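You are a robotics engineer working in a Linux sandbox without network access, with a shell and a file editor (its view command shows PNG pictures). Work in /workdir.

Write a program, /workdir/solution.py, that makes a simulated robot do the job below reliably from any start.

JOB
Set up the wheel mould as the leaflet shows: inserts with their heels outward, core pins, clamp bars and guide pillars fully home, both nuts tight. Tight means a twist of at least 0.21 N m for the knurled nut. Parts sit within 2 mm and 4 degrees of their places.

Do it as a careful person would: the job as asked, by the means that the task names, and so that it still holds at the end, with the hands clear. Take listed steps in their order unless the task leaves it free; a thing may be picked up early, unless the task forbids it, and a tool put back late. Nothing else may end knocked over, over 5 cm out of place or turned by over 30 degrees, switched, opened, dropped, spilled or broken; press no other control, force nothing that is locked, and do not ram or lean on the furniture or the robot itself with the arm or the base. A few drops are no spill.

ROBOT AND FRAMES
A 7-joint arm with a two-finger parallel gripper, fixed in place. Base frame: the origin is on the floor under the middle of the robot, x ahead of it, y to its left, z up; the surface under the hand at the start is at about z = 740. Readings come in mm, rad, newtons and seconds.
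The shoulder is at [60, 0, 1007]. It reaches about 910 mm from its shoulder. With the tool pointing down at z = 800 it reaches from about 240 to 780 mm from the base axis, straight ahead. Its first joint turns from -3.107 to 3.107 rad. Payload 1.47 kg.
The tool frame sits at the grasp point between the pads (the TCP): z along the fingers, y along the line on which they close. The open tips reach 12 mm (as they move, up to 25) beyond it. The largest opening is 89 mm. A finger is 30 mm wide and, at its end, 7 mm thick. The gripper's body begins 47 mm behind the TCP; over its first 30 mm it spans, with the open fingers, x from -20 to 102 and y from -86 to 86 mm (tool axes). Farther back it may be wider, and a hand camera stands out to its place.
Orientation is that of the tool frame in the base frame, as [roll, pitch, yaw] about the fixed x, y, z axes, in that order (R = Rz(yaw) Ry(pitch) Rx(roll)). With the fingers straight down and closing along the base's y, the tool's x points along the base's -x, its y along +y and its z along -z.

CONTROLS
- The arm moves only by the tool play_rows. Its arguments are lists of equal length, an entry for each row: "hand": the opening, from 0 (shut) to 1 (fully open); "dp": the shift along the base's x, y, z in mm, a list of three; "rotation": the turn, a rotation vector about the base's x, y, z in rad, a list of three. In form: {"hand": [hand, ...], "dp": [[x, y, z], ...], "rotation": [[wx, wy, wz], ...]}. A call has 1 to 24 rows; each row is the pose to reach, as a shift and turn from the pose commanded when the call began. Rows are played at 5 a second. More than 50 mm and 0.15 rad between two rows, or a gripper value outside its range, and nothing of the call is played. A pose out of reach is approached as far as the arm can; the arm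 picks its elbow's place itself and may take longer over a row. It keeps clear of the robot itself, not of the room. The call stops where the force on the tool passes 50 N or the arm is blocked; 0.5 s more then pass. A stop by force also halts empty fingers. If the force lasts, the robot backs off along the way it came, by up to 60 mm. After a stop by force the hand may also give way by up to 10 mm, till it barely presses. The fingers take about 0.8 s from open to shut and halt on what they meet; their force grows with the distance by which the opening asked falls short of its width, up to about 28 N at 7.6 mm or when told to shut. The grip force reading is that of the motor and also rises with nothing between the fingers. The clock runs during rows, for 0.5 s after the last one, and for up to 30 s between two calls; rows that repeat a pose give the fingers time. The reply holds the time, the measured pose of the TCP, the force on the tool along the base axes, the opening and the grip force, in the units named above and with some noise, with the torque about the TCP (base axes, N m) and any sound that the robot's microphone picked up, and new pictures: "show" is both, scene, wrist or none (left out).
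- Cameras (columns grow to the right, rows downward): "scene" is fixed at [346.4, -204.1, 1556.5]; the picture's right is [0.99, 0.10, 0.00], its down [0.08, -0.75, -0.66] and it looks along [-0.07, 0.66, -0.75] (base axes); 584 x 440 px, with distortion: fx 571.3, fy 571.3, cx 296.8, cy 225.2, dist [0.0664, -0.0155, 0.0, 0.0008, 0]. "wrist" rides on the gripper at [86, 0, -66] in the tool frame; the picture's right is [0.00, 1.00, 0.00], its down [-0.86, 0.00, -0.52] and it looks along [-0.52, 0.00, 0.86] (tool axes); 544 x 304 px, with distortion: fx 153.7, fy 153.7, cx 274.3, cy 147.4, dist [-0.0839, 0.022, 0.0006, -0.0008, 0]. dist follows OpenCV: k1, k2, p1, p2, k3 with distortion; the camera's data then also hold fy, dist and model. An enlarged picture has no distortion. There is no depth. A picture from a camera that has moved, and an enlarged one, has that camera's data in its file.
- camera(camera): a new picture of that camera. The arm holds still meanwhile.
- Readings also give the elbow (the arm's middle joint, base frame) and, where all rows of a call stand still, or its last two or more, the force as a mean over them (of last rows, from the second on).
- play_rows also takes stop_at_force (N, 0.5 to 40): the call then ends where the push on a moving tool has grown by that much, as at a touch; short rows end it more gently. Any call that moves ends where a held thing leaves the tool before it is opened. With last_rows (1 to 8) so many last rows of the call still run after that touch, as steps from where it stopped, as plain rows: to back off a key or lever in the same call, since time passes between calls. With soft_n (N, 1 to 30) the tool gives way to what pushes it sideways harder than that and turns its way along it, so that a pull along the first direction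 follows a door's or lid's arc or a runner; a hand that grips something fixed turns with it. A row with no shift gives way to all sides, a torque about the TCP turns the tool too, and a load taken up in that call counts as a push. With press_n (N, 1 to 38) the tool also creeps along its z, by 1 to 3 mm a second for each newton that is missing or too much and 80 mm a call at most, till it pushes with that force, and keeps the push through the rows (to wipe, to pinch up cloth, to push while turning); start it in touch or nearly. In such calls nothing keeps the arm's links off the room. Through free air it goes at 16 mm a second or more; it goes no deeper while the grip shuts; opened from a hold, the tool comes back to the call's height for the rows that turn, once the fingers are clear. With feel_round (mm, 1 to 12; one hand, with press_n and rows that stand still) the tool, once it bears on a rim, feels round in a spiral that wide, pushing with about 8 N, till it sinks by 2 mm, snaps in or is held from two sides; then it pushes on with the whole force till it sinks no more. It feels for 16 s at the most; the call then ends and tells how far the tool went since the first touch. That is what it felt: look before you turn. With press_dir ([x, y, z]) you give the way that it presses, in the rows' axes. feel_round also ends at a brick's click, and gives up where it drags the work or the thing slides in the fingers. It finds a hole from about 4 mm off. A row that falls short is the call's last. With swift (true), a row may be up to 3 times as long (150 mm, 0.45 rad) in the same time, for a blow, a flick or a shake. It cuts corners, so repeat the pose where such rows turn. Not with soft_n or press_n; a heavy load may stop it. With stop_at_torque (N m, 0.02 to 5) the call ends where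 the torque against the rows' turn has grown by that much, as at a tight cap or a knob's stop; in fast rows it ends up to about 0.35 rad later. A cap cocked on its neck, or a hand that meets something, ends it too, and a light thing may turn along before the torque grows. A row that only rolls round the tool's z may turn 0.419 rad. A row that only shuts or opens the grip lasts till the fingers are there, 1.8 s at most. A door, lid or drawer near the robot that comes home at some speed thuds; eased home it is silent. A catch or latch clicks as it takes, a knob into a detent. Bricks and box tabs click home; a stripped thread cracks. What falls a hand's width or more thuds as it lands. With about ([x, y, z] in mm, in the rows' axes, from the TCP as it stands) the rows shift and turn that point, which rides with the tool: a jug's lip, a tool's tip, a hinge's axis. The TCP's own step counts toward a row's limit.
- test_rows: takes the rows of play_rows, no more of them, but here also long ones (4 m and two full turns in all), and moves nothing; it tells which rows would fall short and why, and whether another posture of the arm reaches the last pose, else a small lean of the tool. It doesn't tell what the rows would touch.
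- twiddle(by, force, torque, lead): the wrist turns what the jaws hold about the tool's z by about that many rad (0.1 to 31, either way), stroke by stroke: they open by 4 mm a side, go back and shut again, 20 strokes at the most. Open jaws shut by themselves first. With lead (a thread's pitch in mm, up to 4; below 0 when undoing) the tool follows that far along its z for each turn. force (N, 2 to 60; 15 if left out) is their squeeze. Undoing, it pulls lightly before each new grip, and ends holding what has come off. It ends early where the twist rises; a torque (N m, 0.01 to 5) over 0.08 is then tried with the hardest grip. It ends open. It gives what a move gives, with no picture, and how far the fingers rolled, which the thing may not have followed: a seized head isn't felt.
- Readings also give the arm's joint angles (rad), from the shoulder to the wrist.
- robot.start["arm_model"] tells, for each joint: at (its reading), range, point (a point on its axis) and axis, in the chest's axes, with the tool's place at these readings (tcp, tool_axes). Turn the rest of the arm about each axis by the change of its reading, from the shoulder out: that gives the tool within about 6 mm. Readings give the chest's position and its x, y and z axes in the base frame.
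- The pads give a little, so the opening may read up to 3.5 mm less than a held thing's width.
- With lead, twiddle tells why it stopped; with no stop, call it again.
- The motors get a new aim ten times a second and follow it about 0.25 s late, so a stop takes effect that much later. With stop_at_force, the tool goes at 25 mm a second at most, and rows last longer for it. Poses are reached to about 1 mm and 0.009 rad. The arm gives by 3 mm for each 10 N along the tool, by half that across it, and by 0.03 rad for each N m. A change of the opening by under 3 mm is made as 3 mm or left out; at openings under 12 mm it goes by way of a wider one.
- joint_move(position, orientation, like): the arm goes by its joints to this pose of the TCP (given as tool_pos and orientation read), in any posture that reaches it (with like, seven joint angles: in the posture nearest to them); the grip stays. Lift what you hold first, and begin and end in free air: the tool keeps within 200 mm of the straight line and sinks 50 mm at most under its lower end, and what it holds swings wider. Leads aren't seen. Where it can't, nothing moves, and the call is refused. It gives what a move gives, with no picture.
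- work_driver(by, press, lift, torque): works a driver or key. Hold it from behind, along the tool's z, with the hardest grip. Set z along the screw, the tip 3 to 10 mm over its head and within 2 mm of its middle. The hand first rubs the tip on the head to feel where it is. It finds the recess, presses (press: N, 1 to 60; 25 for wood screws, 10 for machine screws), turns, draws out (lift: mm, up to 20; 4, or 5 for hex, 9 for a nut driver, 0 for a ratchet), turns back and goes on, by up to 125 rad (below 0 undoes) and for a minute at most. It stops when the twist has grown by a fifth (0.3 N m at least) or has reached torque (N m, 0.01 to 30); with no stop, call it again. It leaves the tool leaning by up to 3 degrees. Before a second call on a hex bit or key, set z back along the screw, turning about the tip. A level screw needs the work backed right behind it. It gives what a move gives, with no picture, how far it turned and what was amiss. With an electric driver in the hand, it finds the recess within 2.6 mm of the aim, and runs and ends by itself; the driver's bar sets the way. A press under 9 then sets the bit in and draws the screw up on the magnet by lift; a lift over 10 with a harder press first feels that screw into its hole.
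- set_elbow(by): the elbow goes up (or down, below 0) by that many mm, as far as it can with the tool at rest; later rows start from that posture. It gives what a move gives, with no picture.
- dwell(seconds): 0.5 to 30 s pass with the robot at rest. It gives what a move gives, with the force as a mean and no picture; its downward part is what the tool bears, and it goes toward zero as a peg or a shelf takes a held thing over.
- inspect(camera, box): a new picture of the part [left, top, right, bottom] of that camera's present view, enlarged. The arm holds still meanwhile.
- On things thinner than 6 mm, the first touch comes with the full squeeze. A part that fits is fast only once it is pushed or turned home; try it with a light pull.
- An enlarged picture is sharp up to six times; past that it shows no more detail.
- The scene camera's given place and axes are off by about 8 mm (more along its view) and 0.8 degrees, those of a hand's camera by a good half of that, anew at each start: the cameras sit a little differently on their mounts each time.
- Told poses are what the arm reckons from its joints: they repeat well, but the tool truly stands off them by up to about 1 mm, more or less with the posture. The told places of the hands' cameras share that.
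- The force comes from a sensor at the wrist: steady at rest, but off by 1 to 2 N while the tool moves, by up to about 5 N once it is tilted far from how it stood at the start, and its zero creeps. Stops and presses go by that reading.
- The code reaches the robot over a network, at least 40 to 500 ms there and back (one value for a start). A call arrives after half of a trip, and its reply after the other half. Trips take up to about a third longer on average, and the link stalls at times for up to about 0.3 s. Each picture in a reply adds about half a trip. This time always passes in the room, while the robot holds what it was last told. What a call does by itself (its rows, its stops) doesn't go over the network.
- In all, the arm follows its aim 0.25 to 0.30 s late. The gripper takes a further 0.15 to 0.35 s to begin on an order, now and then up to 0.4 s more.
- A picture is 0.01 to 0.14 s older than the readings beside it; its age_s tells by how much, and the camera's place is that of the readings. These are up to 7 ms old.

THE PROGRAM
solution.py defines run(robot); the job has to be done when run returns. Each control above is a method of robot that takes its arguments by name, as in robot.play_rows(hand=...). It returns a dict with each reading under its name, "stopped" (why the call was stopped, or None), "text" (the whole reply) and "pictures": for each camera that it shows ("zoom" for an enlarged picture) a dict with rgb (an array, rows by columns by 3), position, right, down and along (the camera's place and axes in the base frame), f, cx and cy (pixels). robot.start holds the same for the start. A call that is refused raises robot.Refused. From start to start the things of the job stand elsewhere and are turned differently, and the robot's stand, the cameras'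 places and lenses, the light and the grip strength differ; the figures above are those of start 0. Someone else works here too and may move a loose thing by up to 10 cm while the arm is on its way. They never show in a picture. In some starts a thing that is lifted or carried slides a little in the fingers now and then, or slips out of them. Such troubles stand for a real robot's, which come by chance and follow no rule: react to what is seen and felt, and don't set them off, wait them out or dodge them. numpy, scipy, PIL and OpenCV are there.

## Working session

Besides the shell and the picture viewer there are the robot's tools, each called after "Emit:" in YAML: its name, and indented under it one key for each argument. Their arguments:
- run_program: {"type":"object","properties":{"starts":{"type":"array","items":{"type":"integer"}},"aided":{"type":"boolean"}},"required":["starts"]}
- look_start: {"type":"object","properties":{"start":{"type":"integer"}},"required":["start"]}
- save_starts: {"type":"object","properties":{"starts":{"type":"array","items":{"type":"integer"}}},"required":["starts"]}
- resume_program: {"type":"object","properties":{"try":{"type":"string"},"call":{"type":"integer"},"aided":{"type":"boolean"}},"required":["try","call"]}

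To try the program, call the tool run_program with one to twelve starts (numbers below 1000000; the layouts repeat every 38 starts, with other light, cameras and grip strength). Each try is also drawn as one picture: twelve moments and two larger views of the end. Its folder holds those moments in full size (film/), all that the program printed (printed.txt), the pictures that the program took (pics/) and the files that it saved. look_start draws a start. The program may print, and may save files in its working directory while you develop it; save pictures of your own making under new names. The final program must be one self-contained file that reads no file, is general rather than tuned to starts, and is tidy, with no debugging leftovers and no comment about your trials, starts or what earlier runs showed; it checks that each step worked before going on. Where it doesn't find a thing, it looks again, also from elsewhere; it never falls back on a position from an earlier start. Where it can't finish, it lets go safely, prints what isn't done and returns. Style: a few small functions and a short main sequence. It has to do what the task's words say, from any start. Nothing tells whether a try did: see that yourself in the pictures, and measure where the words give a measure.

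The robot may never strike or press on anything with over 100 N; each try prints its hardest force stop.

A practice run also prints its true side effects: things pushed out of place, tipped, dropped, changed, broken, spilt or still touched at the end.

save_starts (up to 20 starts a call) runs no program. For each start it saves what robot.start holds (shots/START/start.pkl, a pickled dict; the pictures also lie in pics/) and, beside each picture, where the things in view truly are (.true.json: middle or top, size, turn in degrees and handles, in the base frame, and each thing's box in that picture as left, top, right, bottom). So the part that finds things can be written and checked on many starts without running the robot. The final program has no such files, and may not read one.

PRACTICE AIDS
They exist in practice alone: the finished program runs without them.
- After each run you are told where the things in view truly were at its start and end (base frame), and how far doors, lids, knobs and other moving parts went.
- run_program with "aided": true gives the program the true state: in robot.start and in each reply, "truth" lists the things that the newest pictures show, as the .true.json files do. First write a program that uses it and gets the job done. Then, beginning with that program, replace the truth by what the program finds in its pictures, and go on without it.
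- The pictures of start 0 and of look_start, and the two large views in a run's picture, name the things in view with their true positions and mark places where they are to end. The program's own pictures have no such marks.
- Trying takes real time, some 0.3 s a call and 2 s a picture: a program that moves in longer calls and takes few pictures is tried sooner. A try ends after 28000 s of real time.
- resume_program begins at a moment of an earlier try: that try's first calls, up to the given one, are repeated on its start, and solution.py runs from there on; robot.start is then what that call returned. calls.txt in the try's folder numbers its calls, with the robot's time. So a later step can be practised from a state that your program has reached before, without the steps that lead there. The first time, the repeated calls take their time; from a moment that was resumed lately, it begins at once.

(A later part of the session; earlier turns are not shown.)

View /workdir/v/a.png

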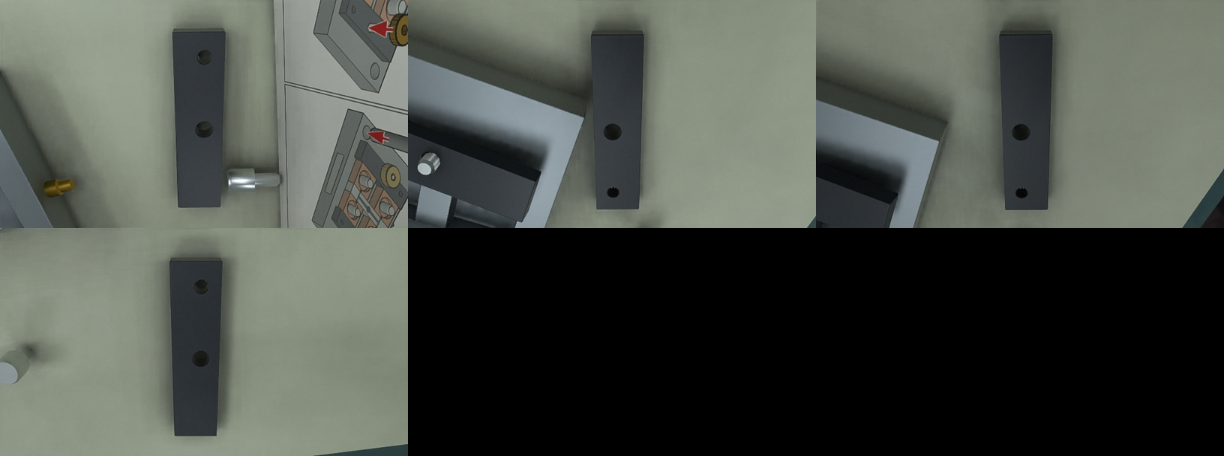

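```bash
cd /workdir; ls; wc -l src/*.py; cat b.sh; cat clean.py; cat s.sh; cat exp5.py; cat exp4.py
```

```text
D0.pkl
__pycache__
b.sh
c.py
cal.pkl
clean.py
cr2.py
crops.py
dev.py
dk.py
e1.py
ed.py
exp.py
exp1.py
exp2.py
exp3.py
exp4.py
exp5.py
lay.py
lib0.py
m1.py
m2.py
m3.py
mont.py
o1.txt
o2.txt
pics
rows.pkl
rp.py
runs
s.sh
shots
sol_033_clean.py
solution.py
src
src_013
src_016
src_019
src_025
src_028
src_031
src_032
src_033
src_035
st.py
start0
t1.py
t10.py
t11.py
t12.py
t13.py
t14.py
t15.py
t16.py
t17.py
t18.py
t19.py
t2.py
t20.py
t21.py
t22.py
t23.py
t24.py
t25.py
t26.py
t27.py
t28.py
t29.py
t3.py
t30.py
t31.py
t32.py
t33.py
t34.py
t35.py
t36.py
t37.py
t4.py
t5.py
t6.py
t7.py
t8.py
t9.py
t9n.py
util.py
v
vis0.py
  320 src/a_shapes.py
  293 src/b_vision.py
  182 src/c_arm.py
  259 src/d_bench.py
  161 src/e_plan.py
  327 src/f_job.py
 1542 total
cd /workdir && cat src/*.py dev.py > solution.py && python3 -m py_compile solution.py && wc -l solution.py
import glob,re
s=''.join(open(f).read() for f in sorted(glob.glob('/workdir/src/*.py')))
s=''.join(l for l in s.splitlines(True) if not re.match(r'\s*LOG\(',l))
assert 'LOG' not in s
compile(s,'solution.py','exec'); open('/workdir/solution.py','w').write(s)
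print(len(s.splitlines()),'lines; longest',max(map(len,s.splitlines())))
for d in runs/$1_start*; do echo "== $d"; grep -E "TROUBLE|STOP|SOUND|aside|stray|straddle|set |feel|Trouble|Error" $d/log.txt | grep -v -E "twiddle the twist at|it sank and" | cut -c1-170; done

_take, _fit_all = take, fit_all
_rng = np.random.default_rng(int(_time.time() * 1000) % 2**31)
DROPS = [3]
def take(bench, grasp):
    _take(bench, grasp)
    arm, kind = bench.arm, grasp.thing.kind
    if kind is BAR and DROPS[0] and lean_of(grasp.tool) < 0.1:
        others = [s for t in bench.loose for s in t.solids()] + bench.leaflet
        for _ in range(600):
            gap = _rng.uniform(1, 14); side = _rng.choice([-1, 1])
            if _rng.random() < 0.75: p = flat(_rng.uniform(-60, 60), side * (61.7 + 12.7 + gap), 0, PI / 2)
            else: p = flat(side * (100 + 12.7 + gap), _rng.uniform(-20, 20), 0, 0)
            p = p @ flat(0, 0, 0, _rng.choice([0, PI]) + _rng.uniform(-0.02, 0.02)) @ flat(2.85, 0, 0)
            pose = at_height(bench.bolster.pose @ p, TABLE + 12 + 27)
            tool = pose @ inv(grasp.hold)
            if reachable(tool) and abs(roll_of(tool)) < 2 and grasp.room(others, tool) > 5 and distance(others, skin(moved(at_height(pose, TABLE + 12), BAR.solids))).min() > 5:
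                DROPS[0] -= 1
                LOG('TROUBLE DROP', gap, p[:2, 3], pose[:2, 3])
                bench.travel(tool, grasp.hang)
                arm.grip(32); arm.go(raised(arm.aim, 30))
                raise Trouble('deliberate drop')
def fit_all(bench, kind):
    if kind is BAR: _fit_all(bench, kind)

_take = take
_rng = np.random.default_rng(int(_time.time() * 1000) % 2**31)
DROPS = {INSERT: int(_rng.random() < 0.3), PIN: 2, BAR: int(_rng.random() < 0.5), NUT: 1, PILLAR: 1}
def take(bench, grasp):
    _take(bench, grasp)
    arm, kind = bench.arm, grasp.thing.kind
    if DROPS.get(kind) and not any(t.kind.upright for t in bench.loose) and len(bench.waiting(kind)) + 1 == len(bench.vacant(kind)):
        DROPS[kind] -= 1
        for _ in range(200):
            if _rng.random() < 0.6 or not bench.loose:
                p = apply(bench.bolster.pose, (_rng.uniform(-100, 100), _rng.uniform(-62, 62), 0)); what = 'mould'
            else:
                t = bench.loose[_rng.integers(len(bench.loose))]; what = t.kind.name
                p = apply(t.pose, t.kind.edges[_rng.integers(len(t.kind.edges)), :3])
                if t.kind is PILLAR: continue
            tool = tool_at(*p[:2], CLEAR + grasp.hang, bearing(flat(*p)))
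            if reachable(tool) and norm(p[:2] - SHOULDER[:2]) < 620: break
        LOG('TROUBLE DROP', kind.name, 'on', what, p[:2])
        bench.travel(tool, grasp.hang)
        if _rng.random() < 0.5:
            a = _rng.uniform(0, 2 * PI); d = flat(np.cos(a) * 20, np.sin(a) * 20, 0)
            arm.go(inv(d) @ inv(d) @ tool); arm.opening = 60
            arm.play([np.linalg.matrix_power(d, k) @ tool for k in (-1, 0, 1, 2, 2, 2)])
        arm.grip(60); arm.go(raised(arm.aim, 30))
        raise Trouble('deliberate drop')

_recover = recover
_N = [0]
def recover(bench, kind):
    _N[0] += 1
    if _N[0] > 22: raise KeyError('enough')
    _recover(bench, kind)
```

```bash
cd /workdir; cat src/a_shapes.py src/b_vision.py
```

```text
"""Sets up the wheel mould: inserts, core pins, clamp bars, nuts, guide pillars.

Lengths are in mm and poses are 4 x 4 matrices in the base frame. A part's own
frame has its origin on its top face, on the axis of its hole, with z up.
"""
from contextlib import suppress
from dataclasses import dataclass, replace
from itertools import combinations, cycle, product

import cv2
import numpy as np
from numpy.linalg import inv, norm
from scipy import ndimage
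from scipy.optimize import least_squares
from scipy.spatial import Delaunay
from scipy.spatial.transform import Rotation

PI = np.pi
TABLE = 740.0       # height of the bench top
CLEAR = 824.0       # height at which a thing passes over all parts
LOOKOUT = 900.0     # height of the TCP for a look at a part and its neighbours


# ---------------------------------------------------------------- geometry

def frame(at=(0, 0, 0), turn=(0, 0, 0)):
    pose = np.eye(4)
    pose[:3, :3] = Rotation.from_rotvec(turn).as_matrix()
    pose[:3, 3] = at
    return pose


def flat(x, y, z, yaw=0.0):
    return frame((x, y, z), (0, 0, yaw))


def raised(pose, by):
    return flat(0, 0, by) @ pose


def at_height(pose, z):
    return raised(pose, z - pose[2, 3])


def apply(pose, points):
    return np.asarray(points, float) @ pose[:3, :3].T + pose[:3, 3]


def rotvec(pose):
    return Rotation.from_matrix(pose[:3, :3]).as_rotvec()


def yaw_of(pose):
    return np.arctan2(-pose[0, 1], pose[1, 1])


def apart(a, b):
    return norm(a[:2, 3] - b[:2, 3])


def wrap(angle):
    return (angle + PI) % (2 * PI) - PI


def around(pose, x, y, z=(0,)):
    """The corners of a box about a pose."""
    return apply(pose, [(a, b, c) for a in (-x, x) for b in (-y, y) for c in z])


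def line(a, b, step=2.5):
    """Edge samples: rows of point and tangent."""
    a, b = np.array(a, float), np.array(b, float)
    count = max(2, int(norm(b - a) / step))
    share = (np.arange(count)[:, None] + 1) / (count + 1)
    return np.hstack([a + (b - a) * share, np.tile((b - a) / norm(b - a), (count, 1))])


def chain(corners, z, step=2.5):
    return np.vstack([line((*a, z), (*b, z), step) for a, b in zip(corners, corners[1:])])


def rect(x0, x1, y0, y1, z, step=2.5):
    return chain([(x0, y0), (x1, y0), (x1, y1), (x0, y1), (x0, y0)], z, step)


def ring(x, y, z, radius, count=24):
    t = np.arange(count) * 2 * PI / count
    cos, sin, nil = np.cos(t), np.sin(t), np.zeros(count)
    return np.stack([x + radius * cos, y + radius * sin, z + nil, -sin, cos, nil], 1)


def block(x0, x1, y0, y1, z0, z1, corner=0.0):
    """A solid: its pose, its half sizes and the radius of its upright corners."""
    low, high = np.array([x0, y0, z0], float), np.array([x1, y1, z1], float)
    return frame((low + high) / 2), abs(high - low) / 2, corner


def post(x, y, radius, z0, z1):
    return block(x - radius, x + radius, y - radius, y + radius, z0, z1, radius)


def moved(pose, solids):
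    return [(pose @ at, half, corner) for at, half, corner in solids]


def distance(solids, points):
    """Signed distance from each point to the nearest solid."""
    nearest = np.full(points.shape[:-1], 1e3)
    for at, half, corner in solids:
        out = abs((points - at[:3, 3]) @ at[:3, :3]) - half + (corner, corner, 0)
        x, y, z = out[..., 0], out[..., 1], out[..., 2]
        side = np.hypot(x.clip(0), y.clip(0)) + np.maximum(x, y).clip(None, 0) - corner
        nearest = np.minimum(
            nearest, np.hypot(side.clip(0), z.clip(0)) + np.maximum(side, z).clip(None, 0))
    return nearest


def skin(solids):
    """Points spread over the faces of block-shaped solids."""
    points = []
    for at, half, _ in solids:
        step = max(6, half.min() / 1.5)
        axes = [np.linspace(-h, h, int(2 * h / step) + 2) for h in half]
        grid = np.stack(np.meshgrid(*axes), -1).reshape(-1, 3)
        points.append(apply(at, grid[(abs(grid) >= half - 1e-6).any(1)]))
    return np.vstack(points)


# ---------------------------------------------------------------- the things

@dataclass(eq=False)
class Kind:
    name: str
    height: float
    edges: np.ndarray       # those at z = 0 outline the top face
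    solids: list
    patch: np.ndarray = None  # points of the top face at which the colour is read
    colour: callable = None   # test of red, green and blue, relative to the bench top
    period: float = 0.0     # turn after which the top face looks alike; 0 if round
    grain: float = 1.0      # mm per pixel of the search
    rough: float = 0.3      # by which its edges may stray from those listed
    width: float = 0.0      # between the fingers
    depth: float = 0.0      # of the fingertips below the top face
    seats: tuple = ()       # poses in the bolster's frame
    entry: float = 0.0      # height over its seat at which the part first meets it
    twins: tuple = (np.eye(4),)     # turns after which its outline is the same
    mark: np.ndarray = None   # points of a dark mark that tells the twins apart
    upright: "Kind" = None    # for a part that has fallen, what it is when it stands right
    better: tuple = ()      # the kinds that it becomes by a turn about y, each with its pose
    setback: float = 7.0    # of the fingers from its middle, to keep them off the bench after that turn

    @property
    def part(self):
        return self.upright or self


def both_ends(*seats):
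    return tuple(flat(0, 0, 0, turn) @ seat for seat in seats for turn in (0, PI))


def bolster_edges():
    edges = [rect(-99.9, 99.9, -61.7, 61.7, 0, 5), rect(-7.7, 7.7, -44.9, 44.9, 12.8, 5),
             ring(0, 0, 12.8, 4.4, 12)]
    for s in (1, -1):
        edges += [ring(85.1 * s, 44.2 * s, 0, 7.95), ring(60 * s, 0, 26.7, 2.85, 10)]
        edges += [chain([(10 * s, 8.4 * t), (50.5 * s, 8.4 * t), (50.5 * s, 45.6 * t),
                         (10 * s, 45.6 * t)], 0, 4) for t in (1, -1)]
    return np.vstack(edges)


def insert_edges():
    h = 17.75
    return np.vstack(
        [rect(-h, h, -h, h, 0), ring(0, 0, 0, 14.1, 36), ring(0, 0, -4.7, 4.05, 12),
         line((-17.5, 1.25, 0), (-14.3, 1.25, 0), 1), line((-17.5, -1.25, 0), (-14.3, -1.25, 0), 1),
         chain([(h, -h), (23.8, -h), (23.8, h), (h, h)], -12), rect(-h, 23.8, -h, h, -26, 5)])


def on_its_side(kind, *ends):
    """A fallen pin or pillar; the origin is at its middle, and x points to its foot."""
    half, radius = kind.height / 2, kind.width / 2
    tops = [frame((-end * half, 0, 0), (0, -end * PI / 2, 0)) for end in ends]
    return Kind(f"fallen {kind.name}", radius, rect(-half, half, -radius, radius, 0), moved(tops[0], kind.solids),
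                period=2 * PI, width=kind.width, depth=8, upright=kind, better=[(kind, top) for top in tops])


def insert_wireframe():
    profile = [(-18, -24.3), (-18, 0), (18, 0), (18, -12), (24, -12), (24, -24.3)]
    edges = [ring(0, 0, 0, 14.1, 36), rect(-16.8, 22.8, -16.8, 16.8, -26)]
    for (x, z), (next_x, next_z) in zip(profile, profile[1:] + profile[:1]):
        edges += [line((x, -18, z), (x, 18, z))]
        edges += [line((x, y, z), (next_x, y, next_z)) for y in (-18, 18)]
    return np.vstack(edges)


def nut_wireframe():
    return np.vstack([ring(0, 0, z, radius, int(3 * radius))
                      for z, radius in [(-0.3, 13.6), (-8.7, 13.6), (-14, 8.2), (0, 4.2), (-14, 4.2)]])


def tumbled(kind, yaw, pitch, by_way_of=None, **more):
    """An insert or a nut on another face; the origin is at the middle of the top of its bounding box."""
    turn = frame(turn=(0, pitch, 0)) @ flat(0, 0, 0, yaw)
    points, tangents = np.hsplit(insert_wireframe() if kind is INSERT else nut_wireframe(), 2)
    size = np.ptp(apply(turn, points), axis=0)
    rest = frame(size * (0.5, 0.5, 0) - apply(turn, points).max(0)) @ turn
    better = (by_way_of, rest @ inv(by_way_of.better[0][1])) if by_way_of else (kind, rest)
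    return Kind(f"tumbled {kind.name}", size[2], np.hstack([apply(rest, points), apply(turn, tangents)]).round(3),
                moved(rest, kind.solids), ring(0, 0, 0, 8), kind.colour, period=2 * PI, grain=1.6, rough=0.5,
                width=size[1], depth=max(10, size[2] - 10), upright=kind, better=[better], **more)


def turns(count):
    return tuple(flat(0, 0, 0, 2 * PI * k / count) for k in range(count))


def brass(r, g, b):
    return (b < 0.64 * g) & (r < 1.5 * g)


def copper(r, g, b):
    return r > 1.08 * g and 0.55 * g < b < 0.95 * g


def steel(r, g, b):
    return g > 0.45 and r < 1.15 * g and b > 1.03 * g


BOLSTER = Kind(
    "bolster", 27.2, bolster_edges(),
    [block(-100, 100, -61.7, 61.7, -27.2, 0), block(-7.7, 7.7, -45, 45, 0, 12.8),
     post(60, 0, 4, 0, 26.7), post(-60, 0, 4, 0, 26.7), post(60, -38, 3, 0, 9.5),
     post(-60, 38, 3, 0, 9.5)],
    rect(-90, 90, -55, 55, 0, 20), lambda r, g, b: g > 0.25 and b > g, period=PI, grain=2.5)
HOLDER = Kind(
    "pin holder", 20, np.vstack([rect(-36, 36, -36, 36, 0, 4)] + [
        ring(x, y, 0, 4.6, 12) for x in (-18, 18) for y in (-18, 18)]),
    [block(-36, 36, -36, 36, -20, 0)],
    ring(0, 0, 0, 10), lambda r, g, b: r > 1.15 * g > 1.2 * b, period=PI / 2, grain=2)
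LEAFLET = Kind("leaflet", 0, rect(-210, 210, 0, 297, 0, 10), [block(-230, 230, 0, 305, -240, 0)])
INSERT = Kind(
    "insert", 26, insert_edges(),
    [block(-17.75, 17.75, -17.75, 17.75, -26, 0), block(17, 23.8, -17.75, 17.75, -26, -12)],
    ring(0, 0, 0, 16), copper, period=PI / 2, grain=1.2,
    width=35.6, depth=10, seats=both_ends(flat(26.1, 27, 12.8), flat(26.1, -27, 12.8)), entry=26,
    twins=turns(4), mark=line((-17, 0, 0), (-15, 0, 0), 0.6))
PIN = Kind(
    "core pin", 30, ring(0, 0, 0, 6.03, 40),
    [post(0, 0, 7, -15, 0), post(0, 0, 4, -30, -15)],
    ring(0, 0, 0, 3), steel, grain=0.7,
    width=14, depth=8, seats=both_ends(flat(26.1, 27, 23.2), flat(26.1, -27, 23.2)), entry=15)
BAR = Kind(
    "clamp bar", 12, np.vstack([rect(-15.5, 9.8, -49.8, 49.8, 0, 4), ring(0, 0, 0, 4.7),
                                ring(0, -38, 0, 3.45, 20)]),
    [block(-15.5, 9.8, -49.8, 49.8, -12, 0)],
    rect(-11, -7, -40, 40, 0, 10), lambda r, g, b: g < 0.7 and b > 1.03 * g, period=2 * PI,
    grain=1.6, width=25.4, depth=6, seats=both_ends(flat(60.4, 0, 12.8)), entry=26,
    twins=(np.eye(4), flat(-5.7, 0, 0, PI)))
NUT = Kind(
    "knurled nut", 14, np.vstack([ring(0, 0, 0, 13.3, 41), ring(0, 0, 0, 4.15, 30)]),
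    [post(0, 0, 13.6, -9, 0), post(0, 0, 8.2, -14, -9)],
    ring(0, 0, 0, 9), brass, grain=1,
    width=27.3, depth=9, seats=both_ends(flat(60, 0, 26.8)), entry=14)
PILLAR = Kind(
    "guide pillar", 70, ring(0, 0, 0, 6.8, 40),
    [post(0, 0, 8, -70, 0)],
    ring(0, 0, 0, 3.5), steel, grain=0.7,
    width=16, depth=22, seats=both_ends(flat(85.1, 44.2, 46.9)), entry=23)
STEPS = (INSERT, PIN, BAR, NUT, PILLAR)
LYING = (on_its_side(PIN, 1), on_its_side(PILLAR, 1, -1))
HEEL_UP = tumbled(INSERT, 0, -PI / 2)
ON_ITS_RIM = tumbled(NUT, 0, PI / 2, twins=turns(24))
TUMBLED = (HEEL_UP, tumbled(INSERT, PI / 2, PI / 2), tumbled(INSERT, -PI / 2, PI / 2), tumbled(INSERT, 0, PI, HEEL_UP),
           ON_ITS_RIM, tumbled(NUT, 0, PI, ON_ITS_RIM, setback=-3))
UPTURNED = Kind(
    "upturned core pin", 15, np.vstack([ring(0, 0, 0, 6.9, 40), ring(0, 0, 15, 3.2, 24)]),
    [post(0, 0, 7, -15, 0), post(0, 0, 4, 0, 15)],
    ring(0, 0, 0, 5.4), steel, grain=0.7, width=14, depth=8, upright=PIN)


@dataclass(eq=False)
class Thing:
    kind: Kind
    pose: np.ndarray
    score: float = 1.0      # share of its edges that the pictures bear out

    def solids(self):
        return moved(self.pose, self.kind.solids)

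    def among(self, things):
        return any(other.kind is self.kind and apart(other.pose, self.pose) < 5 for other in things)

    def bounds(self, margin=8):
        return around(self.pose, *abs(self.kind.edges[:, :2]).max(0) + margin, z=(0, -self.kind.height))


SHOULDER = np.array([60.0, 0.0, 1007.0])
UPPER_ARM, FOREARM, FULL_SPAN = 297.7, 351.2, 632.0
FULL_OPENING = 88.8


def tip_length(opening):
    """How far the fingertips reach beyond the TCP; the fingers swing on 55 mm links."""
    return np.sqrt(55 ** 2 - (opening / 2 - 8.9) ** 2) - 30.6


def hand_solids(opening):
    tip, gap = tip_length(opening), opening / 2
    solids = [block(-40, 40, -60, 60, -150, -77), block(70, 104, -20, 20, -85, -47),
              block(-80, -40, -25, 25, -150, -90), block(-22, 31, -50, 50, -77, -47)]
    for s in (1, -1):
        solids += [block(-15, 15, s * gap, s * (gap + 7), tip - 8, tip),
                   block(-15, 15, s * gap, s * (gap + 12.5), tip - 43, tip - 8),
                   block(-23, 23, s * gap, s * (gap + 24), tip - 55, tip - 43),
                   block(-23, 23, s * min(gap, 20), s * max(gap + 44, 58), -77, tip - 55)]
    return solids


def fingertips(tool, opening):
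    return moved(tool, hand_solids(opening)[4::4])


# ---------------------------------------------------------------- seeing

CLOSE = (5, 3, 1.5, 0.7, 0.4)   # reaches of a fit in a close picture


class View:
    """A picture and its camera. `mount` corrects the camera's told pose, `blind` hides."""

    def __init__(self, picture, mount=np.eye(4), blind=()):
        self.told = np.eye(4)
        self.told[:3] = np.transpose([picture[k] for k in ("right", "down", "along", "position")])
        self.pose, self.blind = self.told @ mount, list(blind)
        self.f, self.centre = picture["f"], np.array([picture["cx"], picture["cy"]])
        self.dist = picture.get("dist", (0, 0))
        self.rgb = picture["rgb"]
        self.image = cv2.GaussianBlur(self.rgb.astype(np.float32), (0, 0), 0.7)
        self.size = np.array(self.rgb.shape[1::-1])

    @property
    def middle(self):
        """The point of the bench top at which the camera looks."""
        return self.pose[:3, 3] + self.pose[:3, 2] * (TABLE - self.pose[2, 3]) / self.pose[2, 2]

    def project(self, points):
        local = (points - self.pose[:3, 3]) @ self.pose[:3, :3]
        ray = local[..., :2] / local[..., 2:].clip(1)
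        r2 = (ray ** 2).sum(-1, keepdims=True).clip(None, 4)
        return ray * (1 + self.dist[0] * r2 + self.dist[1] * r2 ** 2) * self.f + self.centre

    def rays(self, pixels):
        lens = np.array([[self.f, 0, self.centre[0]], [0, self.f, self.centre[1]], [0, 0, 1]])
        local = cv2.undistortPoints(np.reshape(pixels, (-1, 1, 2)), lens, np.r_[self.dist[:2], 0.0, 0])
        rays = np.insert(local[:, 0], 2, 1, axis=1) @ self.pose[:3, :3].T
        return rays / norm(rays, axis=1, keepdims=True)

    def inside(self, pixels):
        return ((pixels > 3) & (pixels < self.size - 4)).all(-1)

    def sample(self, pixels):
        return cv2.remap(self.image, pixels.clip(-9, 9999).astype(np.float32), None,
                         cv2.INTER_LINEAR, borderMode=cv2.BORDER_REPLICATE)

    def sees(self, points, solids=()):
        rays = self.pose[:3, 3] - points
        length = norm(rays, axis=1, keepdims=True)
        rays, shown = rays / length, self.inside(self.project(points))
        near = points[:, None] + rays[:, None] * np.geomspace(2, 70, 18)[:, None]
        far = points[:, None] + rays[:, None] * (length - np.arange(45, 150, 4)).clip(2)[..., None]
        return shown & (distance(solids, near).min(1) > -0.3) & (distance(self.blind, far).min(1) > 0)

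    def edges_near(self, pixels, normals, reach):
        """Offset along each normal to the nearest clear edge, NaN where there is none."""
        steps = np.arange(-reach - 1.5, reach + 1.6, 0.5)
        across = pixels[:, None] + normals[:, None] * steps[:, None]
        along = (normals[:, ::-1] * (1.5, -1.5))[:, None]
        profile = sum(self.sample(across + k * along) for k in (-1, 0, 1)) / 3
        slope = norm(profile[:, 2:] - profile[:, :-2], axis=2)
        before, here, after, steps = slope[:, :-2], slope[:, 1:-1], slope[:, 2:], steps[2:-2]
        peak = (here >= before) & (here > after) & (here > 3.5)
        merit = peak * np.sqrt(here.clip(None, 30)) * np.exp(-(steps / reach) ** 2)
        best = np.arange(len(pixels)), merit.argmax(1)
        bend = (before - 2 * here + after)[best].clip(None, -1e-6)
        return np.where(peak[best], steps[best[1]] + 0.25 * (before - after)[best] / bend, np.nan)

    def match(self, edges, pose, reach):
        """Pairs model edges with picture edges at most `reach` mm away."""
        points = apply(pose, edges[:, :3])
        pixels = self.project(points)
        tangents = self.project(points + 0.1 * edges[:, 3:] @ pose[:3, :3].T) - pixels
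        normals = tangents[:, ::-1] * (1, -1) / norm(tangents, axis=1, keepdims=True).clip(1e-9)
        scale = self.f / norm(pose[:3, 3] - self.pose[:3, 3])
        return pixels, normals, self.edges_near(pixels, normals, max(2.0, reach * scale))

    def silhouette(self, solids, margin=1):
        mask = np.zeros(self.size[::-1], np.uint8)
        for at, (x, y, z), _ in solids:
            corners = self.project(around(at, x + margin, y + margin, (-z, z))).clip(-9999, 9999)
            cv2.fillConvexPoly(mask, cv2.convexHull(corners.astype(np.int32)), 1)
        return mask > 0

    def covers(self, mask, points):
        """Which points of a grid lie in a mask of the picture."""
        pixels = self.project(points).clip(-9, 9999).astype(np.float32)
        return cv2.remap(mask.astype(np.uint8), pixels, None, cv2.INTER_NEAREST)

    def colour(self, pose, points):
        return np.median(self.sample(self.project(apply(pose, points[None, :, :3])))[0], axis=0)


def shifted(pose, by):
    return pose @ frame(by[:3], by[3:6])


def fit(kind, pose, views, spread, others=(), reaches=(3, 1.5, 0.7), mount=None):
    """Lays a kind's edges on those of the views, starting from `pose`.

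    `spread` tells how far the pose may be off, as shifts and turns in its own axes. With
    `mount`, the spread of the camera's seat on the hand, the views' cameras are fitted too.
    """
    spread = np.concatenate([spread, () if mount is None else mount])
    cameras, x = [view.pose for view in views], np.zeros(len(spread))

    def place(x):
        if mount is not None:
            for view, camera in zip(views, cameras):
                view.pose = shifted(camera, (x * spread)[6:])
        return shifted(pose, x * spread)

    def misses(x):
        at = place(x)
        return np.concatenate([((view.project(apply(at, points)) - pixels) * normals).sum(1)
                               for view, points, pixels, normals in pairs])

    solids = moved(pose, kind.solids) + list(others)
    shown = [(view, kind.edges[view.sees(apply(pose, kind.edges[:, :3]), solids)]) for view in views]
    total = sum(len(edges) for _, edges in shown)
    if total < 0.3 * len(kind.edges):
        return Thing(kind, pose, 0.0)
    for reach in reaches:
        pairs = []
        for view, edges in shown:
            if len(edges):
                pixels, normals, off = view.match(edges, place(x), reach)
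                ok = ~np.isnan(off)
                pairs.append((view, edges[ok, :3], (pixels + normals * off[:, None])[ok], normals[ok]))
        slopes = np.stack([(misses(x + 1e-3 * e) - misses(x)) / 1e-3 for e in np.eye(len(x))], 1)
        miss = misses(x)
        if len(miss) < 8:
            return Thing(kind, pose, 0.0)
        for _ in range(8):
            noise = max(0.35, 1.5 * np.median(abs(miss)))
            weighted = slopes.T / (noise ** 2 + miss ** 2) / 4
            step = -np.linalg.solve(weighted @ slopes + np.eye(len(x)), weighted @ miss + x)
            x, miss = x + step, miss + slopes @ step
    tolerance = np.concatenate([
        np.full(len(points), max(0.8, kind.rough * view.f / norm(pose[:3, 3] - view.pose[:3, 3])))
        for view, points, _, _ in pairs])
    return Thing(kind, place(x), (abs(miss) < tolerance).sum() / total)


def level_grid(centre, span, z, grain):
    steps = np.arange(-span, span, grain)
    x, y = np.meshgrid(centre[0] + steps, centre[1] + steps)
    return np.stack([x, y, np.full_like(x, z)], -1)


def edge_field(view, grid):
    """The view's edge directions, as doubled angles, at the points of a grid."""
    pixels = view.project(grid)
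    image = cv2.GaussianBlur(view.sample(pixels), (0, 0), 0.7)
    slope = cv2.Sobel(image, cv2.CV_32F, 1, 0) + 1j * cv2.Sobel(image, cv2.CV_32F, 0, 1)
    field = (slope ** 2).sum(-1) * view.inside(pixels)
    return (field / (abs(field) + 30 ** 2)).astype(np.complex64)


def likely_places(kind, view, z, centre, span, count):
    """Poses near `centre` at which the outline of the kind's top face shows best."""
    grain, top = kind.grain, kind.edges[kind.edges[:, 2] == 0]
    grid = level_grid(centre, span, z, grain)
    field = edge_field(view, grid)
    half = int(norm(top[:, :2], axis=1).max() / grain) + 2
    yaws = np.linspace(0, kind.period, max(1, int(kind.period * half / 2.5)), endpoint=False)
    best, best_yaw = np.zeros(field.shape, np.float32), np.zeros(field.shape)
    for yaw in yaws:
        spots = (top[:, 0] + 1j * top[:, 1]) * np.exp(1j * yaw) / grain
        kernel = np.zeros((2 * half + 1,) * 2, complex)
        np.add.at(kernel, (np.rint(spots.imag).astype(int) + half, np.rint(spots.real).astype(int) + half),
                  -((top[:, 3] + 1j * top[:, 4]) * np.exp(1j * yaw)) ** 2 / len(top))
        score = sum(cv2.filter2D(part(field), -1, part(kernel), borderType=cv2.BORDER_CONSTANT)
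                    for part in (np.real, np.imag))
        best_yaw[score > best] = yaw
        best = np.maximum(best, score)
    peaks = np.argwhere((best == cv2.dilate(best, np.ones((9, 9)))) & (best > 0.25))
    peaks = sorted(map(tuple, peaks), key=lambda peak: -best[peak])[:count]
    return [Thing(kind, flat(*grid[peak], best_yaw[peak]), best[peak]) for peak in peaks]


def blobs(view, mask, grid):
    """The points of a grid that lie in a mask of the picture, blob by blob."""
    count, labels = cv2.connectedComponents(cv2.morphologyEx(view.covers(mask, grid), cv2.MORPH_OPEN, np.ones((3, 3))))
    return [grid[labels == label, :2] for label in range(1, count)]


def rough_places(kind, view, tint):
    """Poses at which a view shows the kind's colour and outline; a tumbled nut goes by its size."""
    if kind.upright is NUT:
        grid = level_grid(view.middle, 300, TABLE + kind.height / 2, 1)
        return [Thing(kind, flat(*blob.mean(0), TABLE + kind.height))
                for blob in blobs(view, brass(*np.moveaxis(view.image / tint, 2, 0)), grid) if 150 < len(blob) < 1000]
    return [guess for guess in likely_places(kind, view, TABLE + kind.height, view.middle, 300, 40)
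            if guess.score > 0.35 and kind.colour(*view.colour(guess.pose, kind.patch) / tint)]


def lying_in(view, tint, centre, span, others):
    """Pins and pillars on their sides. They mirror the bench, but for a steely band on top."""
    _, green, blue = np.moveaxis(view.image / tint, 2, 0)
    steely = (blue > 1.02 * green + 0.02) & ~view.silhouette(others + view.blind)
    for band in blobs(view, steely, level_grid(centre, span, TABLE + 11, 0.7)):
        axes = np.linalg.eigh(np.cov(band.T))[1]
        across, along = ((band - band.mean(0)) @ axes).T
        middle = (along.min() + along.max()) / 2
        foot = axes[:, 1] * np.copysign(1, middle)
        for kind in LYING:
            misfit = abs(np.ptp(along) - kind.upright.height)
            if misfit < 6 and 1.2 < across.std() < kind.width / 4:
                x, y = band.mean(0) + middle * axes[:, 1]
                yield Thing(kind, flat(x, y, TABLE + kind.height, np.arctan2(foot[1], foot[0])), 1 - misfit / 15)


def changes(befores, views, known, come_or_gone, least_volume):
    """Clouds of points that look different in two series of views, apart from the known solids."""
    centre = np.mean([view.middle for view in views], axis=0)
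    grid = np.vstack([level_grid(centre, 450, TABLE + z, 3) for z in range(6, 80, 3)])
    changed, same = [], []
    for before, view in zip(befores, views):
        then, now = before.project(grid), view.project(grid)
        hidden = view.covers(view.silhouette(come_or_gone + view.blind, 2), grid)
        telling = before.inside(then) & view.inside(now) & (hidden == 0)
        gain = np.log((view.sample(now) + 15) / (before.sample(then) + 15))
        gain -= np.median(gain[telling], axis=0)
        changed.append(telling & ((gain.min(-1) < -0.13) | (gain.max(-1) > 0.3)))
        same.append(telling & (abs(gain).max(-1) < 0.07))
    filled = np.sum(changed, axis=0) > 1
    points = grid[filled]
    denied = np.any([flags[filled] & view.sees(points, known) for flags, view in zip(same, views)], axis=0)
    filled[filled] = ~denied & (distance(known + come_or_gone, points) > 5)
    labels = ndimage.label(filled.reshape(-1, grid.shape[1], grid.shape[1]))[0].reshape(filled.shape)
    return [grid[labels == label] for label in np.flatnonzero(np.bincount(labels[filled]) * 3 ** 3 > least_volume)]


def refit(thing, views, others=(), slack=3.0):
    """The thing, standing as before, laid on its edges in the views."""
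    spread = (slack, slack, 0, 0, 0, 0.05 if thing.kind.period else 0)
    return fit(thing.kind, thing.pose, views, spread, others, (slack, slack / 2, 0.7))


def darkness(thing, view):
    """How much darker the thing is where it should bear its mark than to either side."""
    if thing.kind.mark is None:
        return 1.0
    mark, *sides = (view.colour(thing.pose @ flat(0, y, 0), thing.kind.mark)[0] for y in (0, -4, 4))
    return max(0, 1 - mark / max(min(sides), 1))


def best_twin(thing, view, others=()):
    return max((refit(Thing(thing.kind, thing.pose @ twin), [view], others) for twin in thing.kind.twins),
               key=lambda twin: twin.score + darkness(twin, view))


def confirmed(thing, view):
    return thing.score > (0.65 if thing.kind in TUMBLED else 0.55) and darkness(thing, view) > 0.12


def feature_points(views):
    """Points in space that show in two of the views."""
    sift, seen, points = cv2.SIFT_create(contrastThreshold=0.015), [], [np.zeros((0, 3))]
    for view in views:
        marks, looks = sift.detectAndCompute(cv2.cvtColor(view.rgb, cv2.COLOR_RGB2GRAY), None)
        if len(marks) > 2:
            seen.append((view.pose[:3, 3], view.rays([mark.pt for mark in marks]), looks))
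    for (a, rays_a, looks_a), (b, rays_b, looks_b) in combinations(seen, 2):
        pairs = [one for one, two in cv2.BFMatcher().knnMatch(looks_a, looks_b, 2)
                 if one.distance < 0.8 * two.distance]
        u, w = rays_a[[pair.queryIdx for pair in pairs]], rays_b[[pair.trainIdx for pair in pairs]]
        across = np.cross(u, w)
        sine2 = (across ** 2).sum(1).clip(1e-9)
        s, t = ((np.cross(b - a, ray) * across).sum(1) / sine2 for ray in (w, u))
        near, far = a + u * s[:, None], b + w * t[:, None]
        points.append(near[(norm(near - far, axis=1) < 0.008 * s) & (t > 120) & (sine2 > 0.01)])
    return np.vstack(points)


def find_leaflet(views):
    """The leaflet stands in the steep, sloping plane on which most feature points lie."""
    points = feature_points(views)
    points = points[(points[:, 2] > TABLE + 30) & (points[:, 2] < TABLE + 300)]
    if len(points) < 25:
        return None
    trios = points[np.random.default_rng(0).integers(len(points), size=(3, 2000))]
    normals = np.cross(trios[1] - trios[0], trios[2] - trios[0])
    normals /= norm(normals, axis=1, keepdims=True).clip(1e-9)
    on = abs(normals @ points.T - (normals * trios[0]).sum(1, keepdims=True)) < 4
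    face = points[on[(on.sum(1) * (abs(abs(normals[:, 2]) - 0.45) < 0.2)).argmax()]]
    normal = np.linalg.svd(face - face.mean(0), full_matrices=False)[2][2]
    normal *= np.sign(normal[2])
    pose = flat(*face.mean(0), np.arctan2(normal[0], -normal[1])) @ frame(turn=(np.arccos(normal[2]), 0, 0))
    pose = pose @ flat(0, (TABLE - pose[2, 3]) / pose[2, 1], 0)
    left, right = np.percentile(apply(inv(pose), face)[:, 0], (5, 95))
    shifts = np.linspace(right - 210, left + 210, 40)
    return max((fit(LEAFLET, pose @ flat(shift, 0, 0), views, (2, 2, 2, 0.01, 0.01, 0), reaches=(4, 2))
                for shift in shifts), key=lambda found: found.score)
```

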